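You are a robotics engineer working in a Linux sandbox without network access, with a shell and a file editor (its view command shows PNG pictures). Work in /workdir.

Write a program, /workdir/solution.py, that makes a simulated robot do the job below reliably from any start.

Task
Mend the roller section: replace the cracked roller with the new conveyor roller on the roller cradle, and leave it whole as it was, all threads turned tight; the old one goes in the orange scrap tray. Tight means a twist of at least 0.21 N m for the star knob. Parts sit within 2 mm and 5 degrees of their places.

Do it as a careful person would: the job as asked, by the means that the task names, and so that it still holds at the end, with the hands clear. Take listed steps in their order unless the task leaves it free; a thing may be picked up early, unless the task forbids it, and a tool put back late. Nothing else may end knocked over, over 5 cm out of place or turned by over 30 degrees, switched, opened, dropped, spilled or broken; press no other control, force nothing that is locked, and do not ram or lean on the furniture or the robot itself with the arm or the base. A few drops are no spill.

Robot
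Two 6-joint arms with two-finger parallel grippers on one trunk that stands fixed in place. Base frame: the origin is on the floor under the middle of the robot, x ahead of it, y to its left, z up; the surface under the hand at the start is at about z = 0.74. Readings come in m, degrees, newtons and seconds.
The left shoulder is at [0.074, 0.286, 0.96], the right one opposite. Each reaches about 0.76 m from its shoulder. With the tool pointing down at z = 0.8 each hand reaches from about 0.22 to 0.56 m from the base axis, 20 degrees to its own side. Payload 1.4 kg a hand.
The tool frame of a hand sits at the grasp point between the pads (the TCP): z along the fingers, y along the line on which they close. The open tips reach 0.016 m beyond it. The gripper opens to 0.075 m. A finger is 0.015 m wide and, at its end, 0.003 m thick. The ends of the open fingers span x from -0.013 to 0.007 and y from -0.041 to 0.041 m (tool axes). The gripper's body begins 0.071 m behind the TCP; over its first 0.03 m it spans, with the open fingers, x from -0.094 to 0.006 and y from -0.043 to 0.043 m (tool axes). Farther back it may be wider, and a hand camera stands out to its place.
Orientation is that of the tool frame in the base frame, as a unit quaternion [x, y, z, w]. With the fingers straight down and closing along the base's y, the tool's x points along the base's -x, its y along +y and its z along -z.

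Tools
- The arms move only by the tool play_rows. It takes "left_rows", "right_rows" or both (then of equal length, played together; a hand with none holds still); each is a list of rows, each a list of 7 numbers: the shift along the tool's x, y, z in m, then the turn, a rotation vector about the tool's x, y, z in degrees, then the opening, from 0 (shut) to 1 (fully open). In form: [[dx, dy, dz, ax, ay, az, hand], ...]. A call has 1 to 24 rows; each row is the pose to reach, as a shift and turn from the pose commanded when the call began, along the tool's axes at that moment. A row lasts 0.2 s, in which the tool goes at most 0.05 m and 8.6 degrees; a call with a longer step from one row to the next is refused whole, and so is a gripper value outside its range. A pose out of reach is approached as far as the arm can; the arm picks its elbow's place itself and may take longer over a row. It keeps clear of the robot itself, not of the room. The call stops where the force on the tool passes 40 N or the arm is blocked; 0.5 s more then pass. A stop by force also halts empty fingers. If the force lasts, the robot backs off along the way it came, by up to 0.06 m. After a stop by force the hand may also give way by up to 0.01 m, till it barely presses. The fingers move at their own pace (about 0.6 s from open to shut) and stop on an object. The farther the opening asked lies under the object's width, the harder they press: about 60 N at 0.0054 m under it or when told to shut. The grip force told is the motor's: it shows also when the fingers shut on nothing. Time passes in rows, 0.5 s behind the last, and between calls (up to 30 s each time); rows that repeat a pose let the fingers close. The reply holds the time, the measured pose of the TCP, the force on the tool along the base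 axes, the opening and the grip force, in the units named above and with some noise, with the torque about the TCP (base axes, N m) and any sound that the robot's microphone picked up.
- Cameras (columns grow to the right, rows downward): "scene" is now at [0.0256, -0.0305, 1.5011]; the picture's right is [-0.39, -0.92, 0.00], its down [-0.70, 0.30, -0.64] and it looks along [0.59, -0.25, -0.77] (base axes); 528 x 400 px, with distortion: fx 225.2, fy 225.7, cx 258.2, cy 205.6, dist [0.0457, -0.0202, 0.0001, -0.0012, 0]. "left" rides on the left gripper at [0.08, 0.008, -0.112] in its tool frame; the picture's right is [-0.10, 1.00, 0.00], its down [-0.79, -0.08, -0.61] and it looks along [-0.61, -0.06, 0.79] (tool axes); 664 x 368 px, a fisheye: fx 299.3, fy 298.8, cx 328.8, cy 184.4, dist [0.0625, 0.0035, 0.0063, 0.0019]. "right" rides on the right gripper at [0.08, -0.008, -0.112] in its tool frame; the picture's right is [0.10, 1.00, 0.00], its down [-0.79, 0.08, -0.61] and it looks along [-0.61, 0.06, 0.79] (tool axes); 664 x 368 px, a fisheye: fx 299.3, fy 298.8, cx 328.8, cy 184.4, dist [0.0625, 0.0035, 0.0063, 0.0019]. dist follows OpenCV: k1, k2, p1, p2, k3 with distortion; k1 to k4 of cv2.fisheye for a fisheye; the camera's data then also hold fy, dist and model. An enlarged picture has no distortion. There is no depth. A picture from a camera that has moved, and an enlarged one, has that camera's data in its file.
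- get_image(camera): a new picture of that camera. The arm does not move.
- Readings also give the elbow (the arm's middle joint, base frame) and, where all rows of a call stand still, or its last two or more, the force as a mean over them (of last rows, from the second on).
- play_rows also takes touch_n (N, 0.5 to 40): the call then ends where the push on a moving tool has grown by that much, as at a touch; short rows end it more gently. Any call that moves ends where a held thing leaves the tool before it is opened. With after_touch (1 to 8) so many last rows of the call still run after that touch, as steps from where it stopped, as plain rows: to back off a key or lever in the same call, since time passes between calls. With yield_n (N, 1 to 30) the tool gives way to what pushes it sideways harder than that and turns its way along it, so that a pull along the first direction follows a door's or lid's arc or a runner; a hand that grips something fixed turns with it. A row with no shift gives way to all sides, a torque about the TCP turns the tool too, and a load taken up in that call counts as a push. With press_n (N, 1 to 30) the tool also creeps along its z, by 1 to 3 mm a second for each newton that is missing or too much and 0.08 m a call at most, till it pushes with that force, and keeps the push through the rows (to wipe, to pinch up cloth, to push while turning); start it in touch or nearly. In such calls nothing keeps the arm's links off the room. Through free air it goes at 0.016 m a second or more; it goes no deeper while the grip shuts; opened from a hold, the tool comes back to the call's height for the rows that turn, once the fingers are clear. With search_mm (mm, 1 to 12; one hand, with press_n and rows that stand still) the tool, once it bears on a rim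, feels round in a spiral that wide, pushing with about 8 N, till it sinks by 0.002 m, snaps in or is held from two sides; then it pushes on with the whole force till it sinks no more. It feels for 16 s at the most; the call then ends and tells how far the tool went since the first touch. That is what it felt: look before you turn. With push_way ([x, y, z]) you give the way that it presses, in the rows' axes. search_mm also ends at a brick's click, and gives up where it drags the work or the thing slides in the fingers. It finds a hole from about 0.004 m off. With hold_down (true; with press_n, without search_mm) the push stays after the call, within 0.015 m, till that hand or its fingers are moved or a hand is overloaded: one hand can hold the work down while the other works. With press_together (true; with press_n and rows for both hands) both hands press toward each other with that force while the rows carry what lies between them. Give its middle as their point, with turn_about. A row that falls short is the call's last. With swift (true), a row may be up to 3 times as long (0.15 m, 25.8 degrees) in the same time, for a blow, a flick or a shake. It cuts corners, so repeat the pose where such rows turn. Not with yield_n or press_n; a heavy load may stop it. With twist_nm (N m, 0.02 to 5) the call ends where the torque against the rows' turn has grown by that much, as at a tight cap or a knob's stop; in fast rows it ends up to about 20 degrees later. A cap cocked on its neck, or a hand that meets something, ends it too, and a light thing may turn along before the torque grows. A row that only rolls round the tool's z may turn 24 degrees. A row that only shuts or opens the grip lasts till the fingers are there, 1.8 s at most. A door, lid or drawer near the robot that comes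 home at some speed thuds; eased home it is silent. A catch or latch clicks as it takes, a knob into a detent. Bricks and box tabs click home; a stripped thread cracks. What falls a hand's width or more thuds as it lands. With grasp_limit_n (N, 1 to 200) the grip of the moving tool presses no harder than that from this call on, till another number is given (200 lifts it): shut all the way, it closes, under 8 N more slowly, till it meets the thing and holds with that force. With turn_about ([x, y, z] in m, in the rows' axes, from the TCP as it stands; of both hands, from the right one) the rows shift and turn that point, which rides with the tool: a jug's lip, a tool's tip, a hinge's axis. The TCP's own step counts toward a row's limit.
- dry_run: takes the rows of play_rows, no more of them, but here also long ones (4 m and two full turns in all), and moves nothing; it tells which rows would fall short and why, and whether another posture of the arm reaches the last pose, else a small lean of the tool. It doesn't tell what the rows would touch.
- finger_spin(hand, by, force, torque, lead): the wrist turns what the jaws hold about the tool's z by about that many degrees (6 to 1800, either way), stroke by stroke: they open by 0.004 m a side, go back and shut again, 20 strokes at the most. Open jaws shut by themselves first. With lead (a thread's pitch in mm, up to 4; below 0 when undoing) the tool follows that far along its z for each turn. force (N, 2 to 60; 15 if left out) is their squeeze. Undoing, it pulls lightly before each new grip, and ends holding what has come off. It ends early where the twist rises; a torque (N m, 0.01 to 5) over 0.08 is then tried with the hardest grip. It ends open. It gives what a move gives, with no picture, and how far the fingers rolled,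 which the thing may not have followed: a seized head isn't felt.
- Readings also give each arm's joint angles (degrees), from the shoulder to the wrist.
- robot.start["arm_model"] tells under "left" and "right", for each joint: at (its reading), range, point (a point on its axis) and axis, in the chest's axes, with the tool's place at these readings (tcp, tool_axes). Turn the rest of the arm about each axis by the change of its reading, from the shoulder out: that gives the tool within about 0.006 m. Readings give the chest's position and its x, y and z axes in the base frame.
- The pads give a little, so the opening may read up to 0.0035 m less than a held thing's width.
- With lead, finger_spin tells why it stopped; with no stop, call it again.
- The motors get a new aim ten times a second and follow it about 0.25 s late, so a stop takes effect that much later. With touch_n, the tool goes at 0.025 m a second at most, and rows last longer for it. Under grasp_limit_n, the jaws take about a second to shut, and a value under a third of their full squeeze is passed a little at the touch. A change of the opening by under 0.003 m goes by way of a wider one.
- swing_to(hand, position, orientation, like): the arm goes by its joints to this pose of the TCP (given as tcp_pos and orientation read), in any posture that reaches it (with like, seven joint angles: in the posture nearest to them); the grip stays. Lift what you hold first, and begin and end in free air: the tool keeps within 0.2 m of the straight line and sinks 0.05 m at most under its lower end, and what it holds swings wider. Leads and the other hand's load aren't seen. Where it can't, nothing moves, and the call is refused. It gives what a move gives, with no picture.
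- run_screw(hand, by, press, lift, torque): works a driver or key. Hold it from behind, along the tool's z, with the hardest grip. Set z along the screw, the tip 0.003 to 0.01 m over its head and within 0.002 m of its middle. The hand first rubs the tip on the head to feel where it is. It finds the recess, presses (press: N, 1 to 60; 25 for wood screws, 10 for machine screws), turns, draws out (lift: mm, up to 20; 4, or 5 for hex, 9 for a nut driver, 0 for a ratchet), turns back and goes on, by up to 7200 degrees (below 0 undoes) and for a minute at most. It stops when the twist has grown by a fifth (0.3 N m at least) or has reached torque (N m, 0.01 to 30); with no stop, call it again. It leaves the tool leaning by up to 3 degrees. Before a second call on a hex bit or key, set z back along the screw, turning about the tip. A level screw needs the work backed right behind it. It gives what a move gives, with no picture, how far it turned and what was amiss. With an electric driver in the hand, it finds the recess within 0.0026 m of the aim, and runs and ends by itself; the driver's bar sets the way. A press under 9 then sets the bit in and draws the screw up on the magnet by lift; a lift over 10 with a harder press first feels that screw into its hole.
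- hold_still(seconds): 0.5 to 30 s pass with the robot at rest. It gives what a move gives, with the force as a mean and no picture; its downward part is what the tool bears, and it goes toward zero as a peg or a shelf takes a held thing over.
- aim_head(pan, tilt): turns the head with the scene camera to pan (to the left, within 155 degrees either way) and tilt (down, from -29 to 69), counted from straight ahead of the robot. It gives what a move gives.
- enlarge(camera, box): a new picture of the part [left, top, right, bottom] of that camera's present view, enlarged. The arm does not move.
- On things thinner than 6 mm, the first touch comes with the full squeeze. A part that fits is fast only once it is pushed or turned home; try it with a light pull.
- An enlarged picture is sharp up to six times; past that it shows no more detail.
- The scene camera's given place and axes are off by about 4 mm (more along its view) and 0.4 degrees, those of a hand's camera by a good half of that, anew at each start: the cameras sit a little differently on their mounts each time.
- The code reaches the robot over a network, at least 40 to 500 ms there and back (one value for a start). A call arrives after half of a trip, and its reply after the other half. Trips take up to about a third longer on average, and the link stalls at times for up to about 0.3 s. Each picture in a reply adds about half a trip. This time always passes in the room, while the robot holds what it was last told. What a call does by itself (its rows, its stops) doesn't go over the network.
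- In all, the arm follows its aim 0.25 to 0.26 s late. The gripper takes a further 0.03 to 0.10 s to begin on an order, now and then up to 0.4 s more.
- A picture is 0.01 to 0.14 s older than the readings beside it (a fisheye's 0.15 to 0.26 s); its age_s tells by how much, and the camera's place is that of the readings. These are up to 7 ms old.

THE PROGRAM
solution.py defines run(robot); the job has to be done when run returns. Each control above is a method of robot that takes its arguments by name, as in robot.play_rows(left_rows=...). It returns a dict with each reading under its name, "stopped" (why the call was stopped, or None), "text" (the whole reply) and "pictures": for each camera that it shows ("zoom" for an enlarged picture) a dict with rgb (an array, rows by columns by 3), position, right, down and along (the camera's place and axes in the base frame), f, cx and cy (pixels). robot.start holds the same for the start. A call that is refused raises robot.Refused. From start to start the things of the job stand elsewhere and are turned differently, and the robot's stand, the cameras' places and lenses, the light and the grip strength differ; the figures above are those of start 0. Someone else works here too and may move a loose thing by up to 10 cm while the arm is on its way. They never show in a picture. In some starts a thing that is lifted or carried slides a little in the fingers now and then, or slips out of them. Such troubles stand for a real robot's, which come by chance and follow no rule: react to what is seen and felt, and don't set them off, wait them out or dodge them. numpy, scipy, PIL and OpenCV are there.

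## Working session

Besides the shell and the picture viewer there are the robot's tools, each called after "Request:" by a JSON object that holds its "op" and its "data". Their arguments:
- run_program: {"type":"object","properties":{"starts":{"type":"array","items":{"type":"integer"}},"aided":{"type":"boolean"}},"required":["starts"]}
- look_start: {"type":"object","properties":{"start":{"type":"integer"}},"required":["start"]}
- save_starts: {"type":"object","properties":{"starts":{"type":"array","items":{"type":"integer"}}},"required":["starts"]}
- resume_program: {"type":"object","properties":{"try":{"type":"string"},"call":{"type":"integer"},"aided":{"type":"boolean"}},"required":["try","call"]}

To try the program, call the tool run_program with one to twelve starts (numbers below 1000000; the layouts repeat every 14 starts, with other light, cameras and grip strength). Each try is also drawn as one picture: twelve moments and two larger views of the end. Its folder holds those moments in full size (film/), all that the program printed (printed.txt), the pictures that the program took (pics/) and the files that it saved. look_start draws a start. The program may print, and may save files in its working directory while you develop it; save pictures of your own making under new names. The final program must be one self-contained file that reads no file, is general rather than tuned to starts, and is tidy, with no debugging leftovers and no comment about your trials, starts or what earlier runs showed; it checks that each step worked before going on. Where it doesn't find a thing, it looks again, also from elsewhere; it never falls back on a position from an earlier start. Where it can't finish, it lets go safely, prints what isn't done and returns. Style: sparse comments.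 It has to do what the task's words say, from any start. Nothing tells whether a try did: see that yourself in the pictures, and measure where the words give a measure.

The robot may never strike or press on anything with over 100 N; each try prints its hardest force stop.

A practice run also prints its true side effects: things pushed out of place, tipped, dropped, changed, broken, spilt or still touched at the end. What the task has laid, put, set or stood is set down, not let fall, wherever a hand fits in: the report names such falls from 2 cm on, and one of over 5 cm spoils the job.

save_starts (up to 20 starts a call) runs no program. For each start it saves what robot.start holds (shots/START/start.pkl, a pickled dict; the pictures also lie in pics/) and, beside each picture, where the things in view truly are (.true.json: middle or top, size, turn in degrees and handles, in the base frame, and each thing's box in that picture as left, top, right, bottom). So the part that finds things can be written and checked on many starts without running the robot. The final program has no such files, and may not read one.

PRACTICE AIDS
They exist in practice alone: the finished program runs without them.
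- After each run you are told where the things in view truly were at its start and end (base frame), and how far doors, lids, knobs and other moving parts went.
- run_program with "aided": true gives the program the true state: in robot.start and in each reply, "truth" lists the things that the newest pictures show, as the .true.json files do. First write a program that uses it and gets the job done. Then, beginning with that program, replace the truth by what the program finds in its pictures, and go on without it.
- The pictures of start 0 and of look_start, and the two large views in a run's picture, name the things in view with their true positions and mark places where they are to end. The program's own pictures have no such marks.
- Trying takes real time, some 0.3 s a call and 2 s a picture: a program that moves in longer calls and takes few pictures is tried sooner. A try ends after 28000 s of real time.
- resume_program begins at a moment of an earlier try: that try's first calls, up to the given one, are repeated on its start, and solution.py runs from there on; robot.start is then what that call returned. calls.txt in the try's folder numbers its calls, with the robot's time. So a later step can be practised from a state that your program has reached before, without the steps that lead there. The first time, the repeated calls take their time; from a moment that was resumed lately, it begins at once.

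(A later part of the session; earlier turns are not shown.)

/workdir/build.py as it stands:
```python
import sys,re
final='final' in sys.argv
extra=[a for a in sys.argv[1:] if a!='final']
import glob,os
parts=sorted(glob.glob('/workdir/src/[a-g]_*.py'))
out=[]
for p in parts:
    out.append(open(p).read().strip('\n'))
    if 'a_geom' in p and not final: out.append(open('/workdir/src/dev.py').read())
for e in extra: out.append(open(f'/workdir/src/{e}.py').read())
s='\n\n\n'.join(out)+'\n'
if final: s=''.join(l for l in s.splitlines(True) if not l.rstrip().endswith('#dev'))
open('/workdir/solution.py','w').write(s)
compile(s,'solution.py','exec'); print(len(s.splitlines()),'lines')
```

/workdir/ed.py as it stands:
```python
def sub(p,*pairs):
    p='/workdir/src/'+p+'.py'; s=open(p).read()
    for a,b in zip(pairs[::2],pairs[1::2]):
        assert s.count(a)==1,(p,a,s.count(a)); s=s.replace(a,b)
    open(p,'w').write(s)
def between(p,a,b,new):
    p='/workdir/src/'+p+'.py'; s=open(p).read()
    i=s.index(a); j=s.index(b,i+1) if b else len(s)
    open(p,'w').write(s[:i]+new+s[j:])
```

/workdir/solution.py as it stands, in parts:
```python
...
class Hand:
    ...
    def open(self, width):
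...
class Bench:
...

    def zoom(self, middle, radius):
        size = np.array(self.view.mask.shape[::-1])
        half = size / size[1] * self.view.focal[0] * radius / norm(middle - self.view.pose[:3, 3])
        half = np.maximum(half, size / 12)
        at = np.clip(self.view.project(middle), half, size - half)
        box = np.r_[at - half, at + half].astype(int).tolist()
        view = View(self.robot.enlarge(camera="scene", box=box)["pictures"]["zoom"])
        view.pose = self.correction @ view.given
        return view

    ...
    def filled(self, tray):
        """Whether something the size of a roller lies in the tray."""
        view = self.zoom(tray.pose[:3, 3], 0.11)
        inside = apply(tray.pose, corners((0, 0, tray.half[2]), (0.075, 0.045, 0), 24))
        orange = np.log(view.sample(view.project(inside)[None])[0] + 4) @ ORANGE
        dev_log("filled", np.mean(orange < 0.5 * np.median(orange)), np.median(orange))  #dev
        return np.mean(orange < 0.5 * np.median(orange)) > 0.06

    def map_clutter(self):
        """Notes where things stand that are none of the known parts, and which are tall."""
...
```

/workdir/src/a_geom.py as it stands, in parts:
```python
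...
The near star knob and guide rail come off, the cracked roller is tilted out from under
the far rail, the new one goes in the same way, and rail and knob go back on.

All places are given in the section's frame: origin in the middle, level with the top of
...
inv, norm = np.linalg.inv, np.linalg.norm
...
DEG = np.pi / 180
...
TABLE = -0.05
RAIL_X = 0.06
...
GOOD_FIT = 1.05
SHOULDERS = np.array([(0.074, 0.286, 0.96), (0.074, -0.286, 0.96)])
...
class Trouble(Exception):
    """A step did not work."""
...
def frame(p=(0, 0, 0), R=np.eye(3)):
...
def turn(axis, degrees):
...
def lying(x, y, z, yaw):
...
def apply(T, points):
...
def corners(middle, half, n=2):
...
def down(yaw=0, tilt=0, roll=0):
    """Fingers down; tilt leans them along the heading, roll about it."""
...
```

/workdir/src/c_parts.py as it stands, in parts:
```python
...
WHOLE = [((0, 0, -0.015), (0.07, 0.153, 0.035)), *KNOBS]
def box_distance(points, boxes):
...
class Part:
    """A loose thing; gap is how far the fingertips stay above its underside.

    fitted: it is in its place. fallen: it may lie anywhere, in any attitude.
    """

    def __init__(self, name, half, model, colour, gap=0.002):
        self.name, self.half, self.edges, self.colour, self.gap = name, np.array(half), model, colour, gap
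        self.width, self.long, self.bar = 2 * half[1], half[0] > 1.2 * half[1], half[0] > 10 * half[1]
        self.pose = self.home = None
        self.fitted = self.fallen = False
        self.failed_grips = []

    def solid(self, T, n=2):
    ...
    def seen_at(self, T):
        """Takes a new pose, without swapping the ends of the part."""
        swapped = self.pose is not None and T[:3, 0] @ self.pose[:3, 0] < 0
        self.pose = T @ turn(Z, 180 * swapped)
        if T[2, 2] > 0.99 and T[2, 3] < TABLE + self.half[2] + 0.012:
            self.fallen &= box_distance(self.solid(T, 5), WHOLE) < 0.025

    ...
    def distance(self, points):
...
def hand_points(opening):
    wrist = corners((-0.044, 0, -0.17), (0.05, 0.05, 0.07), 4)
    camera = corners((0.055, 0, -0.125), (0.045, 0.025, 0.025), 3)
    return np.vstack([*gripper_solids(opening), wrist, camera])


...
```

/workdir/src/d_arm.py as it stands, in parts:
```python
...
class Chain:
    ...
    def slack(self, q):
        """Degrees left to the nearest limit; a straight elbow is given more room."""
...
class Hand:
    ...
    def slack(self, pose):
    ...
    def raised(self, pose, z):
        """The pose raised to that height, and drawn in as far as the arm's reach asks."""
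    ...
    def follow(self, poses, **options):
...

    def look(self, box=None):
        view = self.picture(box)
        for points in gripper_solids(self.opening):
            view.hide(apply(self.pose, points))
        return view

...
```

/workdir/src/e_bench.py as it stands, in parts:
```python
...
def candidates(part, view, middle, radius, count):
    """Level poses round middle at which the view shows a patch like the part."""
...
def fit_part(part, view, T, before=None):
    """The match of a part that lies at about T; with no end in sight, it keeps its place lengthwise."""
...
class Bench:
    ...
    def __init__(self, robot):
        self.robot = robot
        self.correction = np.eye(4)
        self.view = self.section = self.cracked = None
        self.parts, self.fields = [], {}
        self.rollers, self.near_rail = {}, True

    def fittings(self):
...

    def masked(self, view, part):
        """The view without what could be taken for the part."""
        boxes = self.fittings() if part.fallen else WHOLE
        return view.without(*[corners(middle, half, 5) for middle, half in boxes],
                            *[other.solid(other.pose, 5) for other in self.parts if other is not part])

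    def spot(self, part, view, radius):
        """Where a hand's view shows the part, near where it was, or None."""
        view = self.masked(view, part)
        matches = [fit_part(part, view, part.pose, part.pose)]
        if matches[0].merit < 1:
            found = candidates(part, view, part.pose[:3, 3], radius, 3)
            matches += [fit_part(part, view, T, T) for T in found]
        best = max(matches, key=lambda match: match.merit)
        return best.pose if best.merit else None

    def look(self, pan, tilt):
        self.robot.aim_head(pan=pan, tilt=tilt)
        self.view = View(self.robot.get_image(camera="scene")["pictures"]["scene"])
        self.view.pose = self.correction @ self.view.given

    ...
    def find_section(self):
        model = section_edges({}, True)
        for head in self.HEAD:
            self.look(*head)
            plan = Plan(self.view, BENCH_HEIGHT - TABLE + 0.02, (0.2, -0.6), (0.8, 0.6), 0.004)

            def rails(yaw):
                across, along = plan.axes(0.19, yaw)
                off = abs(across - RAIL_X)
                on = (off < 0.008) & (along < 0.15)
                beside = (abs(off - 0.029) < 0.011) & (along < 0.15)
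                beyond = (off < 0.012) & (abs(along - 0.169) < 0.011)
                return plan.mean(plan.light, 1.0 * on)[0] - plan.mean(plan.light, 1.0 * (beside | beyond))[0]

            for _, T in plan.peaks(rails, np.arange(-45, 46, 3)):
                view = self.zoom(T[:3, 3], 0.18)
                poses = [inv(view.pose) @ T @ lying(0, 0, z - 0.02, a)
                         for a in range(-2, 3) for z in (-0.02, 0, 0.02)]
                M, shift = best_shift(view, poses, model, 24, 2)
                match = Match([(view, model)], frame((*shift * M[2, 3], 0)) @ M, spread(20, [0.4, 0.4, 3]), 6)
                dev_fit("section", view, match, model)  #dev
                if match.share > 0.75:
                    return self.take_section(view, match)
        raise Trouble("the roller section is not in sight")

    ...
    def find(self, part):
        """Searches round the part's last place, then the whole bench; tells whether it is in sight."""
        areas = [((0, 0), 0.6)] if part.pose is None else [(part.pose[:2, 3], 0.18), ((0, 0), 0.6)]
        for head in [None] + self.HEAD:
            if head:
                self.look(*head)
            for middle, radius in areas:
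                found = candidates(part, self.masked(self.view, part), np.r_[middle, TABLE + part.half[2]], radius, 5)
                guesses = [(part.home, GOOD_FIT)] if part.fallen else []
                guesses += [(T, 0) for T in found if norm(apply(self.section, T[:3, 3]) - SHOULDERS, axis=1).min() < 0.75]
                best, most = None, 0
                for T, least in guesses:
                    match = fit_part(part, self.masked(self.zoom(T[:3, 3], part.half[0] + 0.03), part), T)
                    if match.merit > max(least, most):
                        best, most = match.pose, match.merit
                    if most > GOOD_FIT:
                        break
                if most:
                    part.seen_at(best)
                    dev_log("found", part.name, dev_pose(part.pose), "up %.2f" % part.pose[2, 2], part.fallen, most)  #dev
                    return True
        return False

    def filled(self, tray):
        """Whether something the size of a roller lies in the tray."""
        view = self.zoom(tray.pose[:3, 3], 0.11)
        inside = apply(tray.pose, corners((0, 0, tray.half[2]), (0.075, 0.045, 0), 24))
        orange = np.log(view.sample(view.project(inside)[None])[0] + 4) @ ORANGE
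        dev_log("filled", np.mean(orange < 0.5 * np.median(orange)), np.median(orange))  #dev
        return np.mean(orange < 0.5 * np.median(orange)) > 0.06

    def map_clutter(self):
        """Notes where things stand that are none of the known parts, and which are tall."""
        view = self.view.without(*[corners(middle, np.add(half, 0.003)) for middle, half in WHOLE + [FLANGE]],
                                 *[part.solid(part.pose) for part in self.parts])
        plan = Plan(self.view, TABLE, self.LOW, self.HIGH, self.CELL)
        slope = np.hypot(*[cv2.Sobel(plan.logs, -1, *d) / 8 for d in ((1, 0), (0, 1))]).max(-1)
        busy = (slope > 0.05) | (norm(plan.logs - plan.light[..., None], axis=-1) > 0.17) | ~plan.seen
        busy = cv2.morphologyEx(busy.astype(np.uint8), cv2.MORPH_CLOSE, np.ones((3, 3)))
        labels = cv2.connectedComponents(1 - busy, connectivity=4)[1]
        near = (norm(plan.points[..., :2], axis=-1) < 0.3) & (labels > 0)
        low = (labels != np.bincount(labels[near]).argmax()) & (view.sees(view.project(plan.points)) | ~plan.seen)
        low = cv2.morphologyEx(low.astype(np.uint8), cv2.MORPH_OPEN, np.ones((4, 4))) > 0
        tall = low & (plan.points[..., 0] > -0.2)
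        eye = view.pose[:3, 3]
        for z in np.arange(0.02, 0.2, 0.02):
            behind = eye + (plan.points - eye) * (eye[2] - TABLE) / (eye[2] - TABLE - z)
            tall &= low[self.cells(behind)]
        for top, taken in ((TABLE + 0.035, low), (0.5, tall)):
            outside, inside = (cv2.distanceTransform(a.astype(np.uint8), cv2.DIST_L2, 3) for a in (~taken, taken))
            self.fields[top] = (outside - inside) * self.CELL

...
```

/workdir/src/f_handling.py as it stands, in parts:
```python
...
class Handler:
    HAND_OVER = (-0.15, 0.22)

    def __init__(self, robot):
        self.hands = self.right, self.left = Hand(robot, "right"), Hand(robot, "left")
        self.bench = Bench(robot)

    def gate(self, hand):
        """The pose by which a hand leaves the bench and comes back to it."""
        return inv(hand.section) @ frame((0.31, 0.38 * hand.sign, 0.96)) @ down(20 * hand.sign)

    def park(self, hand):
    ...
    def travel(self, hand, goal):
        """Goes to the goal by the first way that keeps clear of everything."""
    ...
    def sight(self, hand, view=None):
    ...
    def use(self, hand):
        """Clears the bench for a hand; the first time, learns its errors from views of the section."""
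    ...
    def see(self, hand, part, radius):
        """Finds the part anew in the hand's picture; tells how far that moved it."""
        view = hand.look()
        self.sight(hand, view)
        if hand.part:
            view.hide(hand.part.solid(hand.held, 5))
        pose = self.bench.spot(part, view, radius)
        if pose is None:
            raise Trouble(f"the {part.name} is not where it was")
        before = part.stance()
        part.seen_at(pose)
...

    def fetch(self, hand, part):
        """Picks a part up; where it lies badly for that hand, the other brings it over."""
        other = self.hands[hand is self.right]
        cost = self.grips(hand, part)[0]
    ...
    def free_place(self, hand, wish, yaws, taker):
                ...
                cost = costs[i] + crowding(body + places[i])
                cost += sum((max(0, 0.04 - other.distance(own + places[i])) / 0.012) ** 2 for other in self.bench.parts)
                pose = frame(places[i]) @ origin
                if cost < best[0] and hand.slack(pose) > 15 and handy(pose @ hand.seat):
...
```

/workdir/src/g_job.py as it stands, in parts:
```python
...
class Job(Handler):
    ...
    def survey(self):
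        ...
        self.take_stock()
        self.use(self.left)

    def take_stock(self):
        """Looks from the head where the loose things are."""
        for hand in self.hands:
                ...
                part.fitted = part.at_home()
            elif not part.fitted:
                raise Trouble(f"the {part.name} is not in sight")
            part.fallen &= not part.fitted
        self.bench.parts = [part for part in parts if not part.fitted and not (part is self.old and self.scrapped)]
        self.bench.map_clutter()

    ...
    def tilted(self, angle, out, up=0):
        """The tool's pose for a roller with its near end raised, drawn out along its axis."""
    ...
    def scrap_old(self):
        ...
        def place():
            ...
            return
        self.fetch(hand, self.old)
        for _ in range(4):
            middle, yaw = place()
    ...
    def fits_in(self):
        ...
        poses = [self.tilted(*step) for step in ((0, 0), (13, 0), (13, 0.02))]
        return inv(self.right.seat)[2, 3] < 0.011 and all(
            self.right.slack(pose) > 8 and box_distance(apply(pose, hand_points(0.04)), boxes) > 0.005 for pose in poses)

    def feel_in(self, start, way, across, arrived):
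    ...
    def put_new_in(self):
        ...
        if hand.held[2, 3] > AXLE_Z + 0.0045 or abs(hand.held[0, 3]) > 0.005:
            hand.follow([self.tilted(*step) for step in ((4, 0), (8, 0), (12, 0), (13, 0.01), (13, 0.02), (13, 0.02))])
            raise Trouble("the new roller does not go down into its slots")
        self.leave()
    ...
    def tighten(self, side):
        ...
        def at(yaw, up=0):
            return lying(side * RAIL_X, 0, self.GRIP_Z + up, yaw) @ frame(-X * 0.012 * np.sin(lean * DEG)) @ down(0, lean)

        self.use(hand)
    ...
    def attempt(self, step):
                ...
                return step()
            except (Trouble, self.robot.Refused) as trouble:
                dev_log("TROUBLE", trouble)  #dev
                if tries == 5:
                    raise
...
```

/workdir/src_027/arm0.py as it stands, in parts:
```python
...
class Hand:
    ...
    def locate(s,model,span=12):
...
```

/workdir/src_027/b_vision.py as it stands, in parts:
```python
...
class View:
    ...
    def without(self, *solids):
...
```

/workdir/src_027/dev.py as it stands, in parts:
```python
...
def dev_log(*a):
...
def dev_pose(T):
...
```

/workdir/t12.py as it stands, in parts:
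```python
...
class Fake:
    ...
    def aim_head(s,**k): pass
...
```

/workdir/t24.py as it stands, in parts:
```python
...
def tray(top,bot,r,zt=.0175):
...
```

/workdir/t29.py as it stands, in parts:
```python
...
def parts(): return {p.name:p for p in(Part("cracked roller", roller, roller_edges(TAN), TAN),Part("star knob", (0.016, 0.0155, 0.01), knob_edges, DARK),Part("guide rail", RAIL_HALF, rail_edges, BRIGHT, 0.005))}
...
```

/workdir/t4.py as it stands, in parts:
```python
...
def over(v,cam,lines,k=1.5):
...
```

View /workdir/pics/a.png

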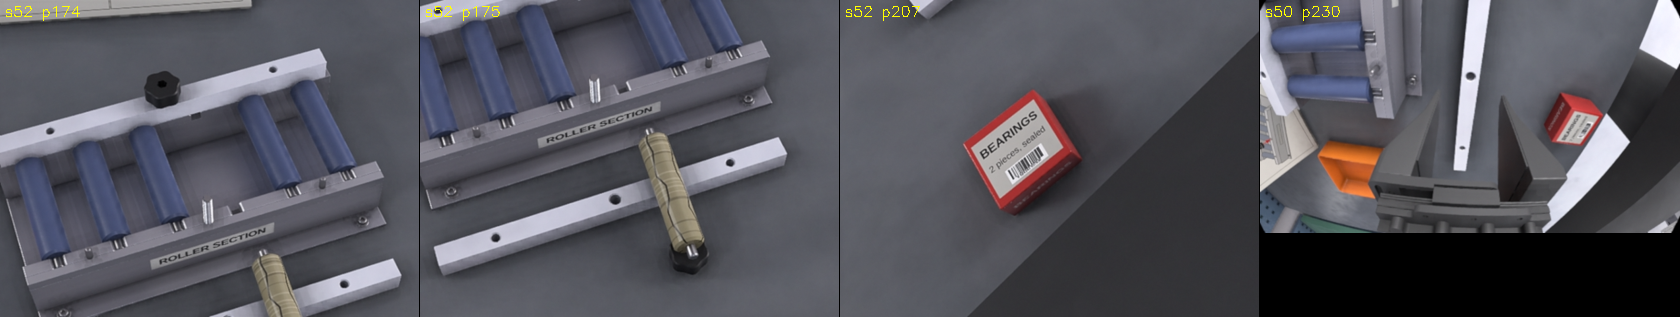

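```bash
cd /workdir; python3 - <<'E'
from ed import *
sub('c_parts','''    camera = corners(''','''    motor = corners((-0.11, 0, -0.15), (0.03, 0.03, 0.042), 3)
    camera = corners(''','wrist, camera])','wrist, motor, camera])',
'''    fitted: it is in its place. fallen: it may lie anywhere, in any attitude.
''','''    fitted: it is in its place. fallen: it may lie anywhere, in any attitude.
    lost: the head did not find it.
''',
'self.fitted = self.fallen = False','self.fitted = self.fallen = self.lost = False',
'''        self.pose = T @ turn(Z, 180 * swapped)
''','''        self.pose, self.lost = T @ turn(Z, 180 * swapped), False
''')
between('e_bench','    def masked(','    def look(','''    def masked(self, view, part):
        """The view without what could be taken for the part."""
        boxes = self.fittings() if part.fallen else WHOLE
        alike = [other for other in self.parts if np.ptp(part.colour) == 0 or other.colour @ part.colour > 1]
        return view.without(*[corners(middle, half, 5) for middle, half in boxes],
                            *[other.solid(other.pose, 5) for other in alike if other is not part])

    def spot(self, part, view, middle, radius):
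        """Where a hand's view shows the part, at most so far from middle, or None."""
        view = self.masked(view, part)
        matches = [] if part.lost else [fit_part(part, view, part.pose, part.pose)]
        if part.lost or matches[0].merit < 1:
            matches += [fit_part(part, view, T) for T in candidates(part, view, middle, radius, 3)]
        best = max(matches, key=lambda match: match.merit, default=None)
        return best.pose if best and best.merit > GOOD_FIT * part.lost else None

''')
sub('e_bench','''        self.robot.aim_head(pan=pan, tilt=tilt)
''','''        self.robot.aim_head(pan=pan, tilt=tilt)
        self.turned = (pan, tilt) != self.HEAD[0]
''','''        self.rollers, self.near_rail = {}, True
''','''        self.rollers, self.near_rail, self.turned = {}, True, False
''',
'''which are tall."""
''','''which are tall."""
        if self.turned:
            self.look(*self.HEAD[0])
''',
'''        for head in [None] + self.HEAD:
            if head:
                self.look(*head)
''','''        for head in self.HEAD:
            if self.turned or head != self.HEAD[0]:
                self.look(*head)
''')
sub('f_handling','self.bench.spot(part, view, radius)','self.bench.spot(part, view, part.pose[:3, 3], radius)',
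'''    HAND_OVER = (-0.15, 0.22)
''','''    HAND_OVER = (-0.15, 0.22)
    OUTLOOKS = [(-0.25, -0.05), (-0.08, -0.3), (0.02, -0.1), (-0.2, 0.3), (-0.02, 0.25)]
''',
'''    def fetch(self, hand, part):
        """Picks a part up; where it lies badly for that hand, the other brings it over."""
''','''    def locate(self, part):
        """Searches with the hands' cameras for a part that the head did not find."""
        if not part.lost:
            return
        for x, y in self.OUTLOOKS:
            hand = self.hands[y > 0]
            self.use(hand)
            self.travel(hand, hand.raised(frame((x, y, 0.09)) @ down(0, 15), 0.09))
            view = hand.look()
            self.sight(hand, view)
            pose = self.bench.spot(part, view, np.array([x + 0.05, y, TABLE + part.half[2]]), 0.25)
            if pose is not None:
                part.seen_at(pose)
                dev_log("found by hand", part.name, dev_pose(part.pose))  #dev
                return self.bench.parts.append(part)
        raise Trouble(f"the {part.name} is not in sight")

    def fetch(self, hand, part):
        """Picks a part up; where it lies badly for that hand, the other brings it over."""
        self.locate(part)
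''')
sub('g_job','''            elif not part.fitted:
                raise Trouble(f"the {part.name} is not in sight")
            part.fallen &= not part.fitted
        self.bench.parts = [part for part in parts if not part.fitted and not (part is self.old and self.scrapped)]
''','''            else:
                part.lost = not part.fitted
            part.fallen &= not part.fitted
        self.bench.parts = [part for part in parts
                            if not (part.fitted or part.lost or part is self.old and self.scrapped)]
''',
'''        self.use(self.left)
''','''        self.use(self.left)
        for part in (self.tray, self.new):
            self.locate(part)
''',
'''        self.fetch(hand, self.old)
''','''        self.locate(self.tray)
        self.fetch(hand, self.old)
''')
E
grep -n "def take_stock" -A22 src/g_job.py
```

```text
33:    def take_stock(self):
34-        """Looks from the head where the loose things are."""
35-        for hand in self.hands:
36-            self.park(hand)
37-        self.bench.look(*Bench.HEAD[0])
38-        parts = self.tray, self.new, self.old, self.rail, self.knob
39-        for part in parts:
40-            if part is self.old and not part.fitted and (self.scrapped or self.bench.filled(self.tray)):
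41-                self.scrapped = True
42-            elif part.fitted and not part.fallen:
43-                continue
44-            elif self.bench.find(part):
45-                part.fitted = part.at_home()
46-            else:
47-                part.lost = not part.fitted
48-            part.fallen &= not part.fitted
49-        self.bench.parts = [part for part in parts
50-                            if not (part.fitted or part.lost or part is self.old and self.scrapped)]
51-        self.bench.map_clutter()
52-
53-    def stroke(self, start, end, z, bias, step, **options):
54-        n = int(np.ceil(abs(end - start) / step))
55-        poses = [over_stud(z + bias * min(1, i / 3), start + (end - start) * i / n) for i in range(1, n + 1)]
```

```bash
cd /workdir; python3 - <<'E'
from ed import *
sub('e_bench','''    def zoom(self, middle, radius):''','''    def face(self):
        if self.turned:
            self.look(*self.HEAD[0])

    def zoom(self, middle, radius):''',
'''which are tall."""
        if self.turned:
            self.look(*self.HEAD[0])
''','''which are tall."""
        self.face()
''',
'''        for head in self.HEAD:
            if self.turned or head != self.HEAD[0]:
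                self.look(*head)
''','''        self.face()
        for head in self.HEAD:
            if head != self.HEAD[0]:
                self.look(*head)
''',
'''lies in the tray."""
''','''lies in the tray."""
        self.face()
''')
sub('f_handling','''                return self.bench.parts.append(part)
''','''                self.bench.parts.append(part)
                return self.bench.map_clutter()
''')
E
python3 build.py final; awk 'length>118{print FILENAME": "FNR": "length}' solution.py; python3 - <<'E'
import ast,re
s=open('/workdir/solution.py').read(); t=ast.parse(s)
names=set()
for n in ast.walk(t):
    if isinstance(n,(ast.FunctionDef,ast.ClassDef)): names.add(n.name)
    elif isinstance(n,ast.Name) and isinstance(n.ctx,ast.Store): names.add(n.id)
    elif isinstance(n,ast.Attribute) and isinstance(n.ctx,ast.Store): names.add(n.attr)
    elif isinstance(n,ast.arg): names.add(n.arg)
loads=set()
for n in ast.walk(t):
    if isinstance(n,ast.Name) and isinstance(n.ctx,ast.Load): loads.add(n.id)
    elif isinstance(n,ast.Attribute) and isinstance(n.ctx,ast.Load): loads.add(n.attr)
print('never read:',names-loads)
import builtins
print('undefined:',{n.id for n in ast.walk(t) if isinstance(n,ast.Name) and isinstance(n.ctx,ast.Load)}-names-set(dir(builtins)))
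for f in ast.walk(t):
    if isinstance(f,ast.FunctionDef):
        st={n.id for n in ast.walk(f) if isinstance(n,ast.Name) and isinstance(n.ctx,ast.Store)}|{a.arg for a in f.args.args}
        ld={n.id for n in ast.walk(f) if isinstance(n,ast.Name) and isinstance(n.ctx,ast.Load)}
        if st-ld-{'_','self'}: print(f.name,st-ld)
E
```

```text
1747 lines
solution.py: 949: 122
solution.py: 1326: 120
solution.py: 1574: 121
solution.py: 1615: 119
solution.py: 1674: 122
never read: {'_'}
undefined: {'Rotation', 'cv2', 'trouble', 'np'}
```

```bash
cd /workdir; python3 - <<'E'
from ed import *
sub('e_bench','''                guesses += [(T, 0) for T in found if norm(apply(self.section, T[:3, 3]) - SHOULDERS, axis=1).min() < 0.75]
''','''                guesses += [(T, 0) for T in found if self.within_reach(T[:3, 3])]
''','''    def filled(self, tray):''','''    def within_reach(self, point):
        return norm(apply(self.section, point) - SHOULDERS, axis=1).min() < 0.75

    def filled(self, tray):''')
sub('f_handling','''                cost += sum((max(0, 0.04 - other.distance(own + places[i])) / 0.012) ** 2 for other in self.bench.parts)
''','''                for other in self.bench.parts:
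                    cost += (max(0, 0.04 - other.distance(own + places[i])) / 0.012) ** 2
''')
sub('g_job','''        return inv(self.right.seat)[2, 3] < 0.011 and all(
            self.right.slack(pose) > 8 and box_distance(apply(pose, hand_points(0.04)), boxes) > 0.005 for pose in poses)
''','''        clear = all(box_distance(apply(pose, hand_points(0.04)), boxes) > 0.005 for pose in poses)
        return clear and inv(self.right.seat)[2, 3] < 0.011 and min(map(self.right.slack, poses)) > 8
''',
'''            hand.follow([self.tilted(*step) for step in ((4, 0), (8, 0), (12, 0), (13, 0.01), (13, 0.02), (13, 0.02))])
''','''            way_out = (4, 0), (8, 0), (12, 0), (13, 0.01), (13, 0.02), (13, 0.02)
            hand.follow([self.tilted(*step) for step in way_out])
''',
'''            return lying(side * RAIL_X, 0, self.GRIP_Z + up, yaw) @ frame(-X * 0.012 * np.sin(lean * DEG)) @ down(0, lean)
''','''            back = frame(-X * 0.012 * np.sin(lean * DEG))
            return lying(side * RAIL_X, 0, self.GRIP_Z + up, yaw) @ back @ down(0, lean)
''',
'''        self.robot = robot
        roller =''','''        self.mishaps = Trouble, robot.Refused, ValueError, cv2.error
        roller =''',
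'''            except (Trouble, self.robot.Refused) as trouble:
                dev_log("TROUBLE", trouble)  #dev
''','''            except self.mishaps:
                dev_trouble()  #dev
''',
'''            except (Trouble, self.robot.Refused) as trouble:
                print(f"Stopped''','''            except self.mishaps as trouble:
                print(f"Stopped''',
'''            except (Trouble, self.robot.Refused) as trouble:
                print("The hands''','''            except self.mishaps as trouble:
                print("The hands''')
sub('a_geom','''the far rail, the new one goes in the same way, and rail and knob go back on.
''','''the far rail and laid in the tray, the new one goes in the same way, rail and knob go
back on, and both knobs are tightened.
''')
open('src/dev.py','a').write('''
def dev_trouble():
    import sys, traceback
    e = sys.exc_info()[1]
    dev_log("TROUBLE", e, "" if isinstance(e, Trouble) else "BUG " + traceback.format_exc())
''')
E
python3 build.py
```

```text
1847 lines
```

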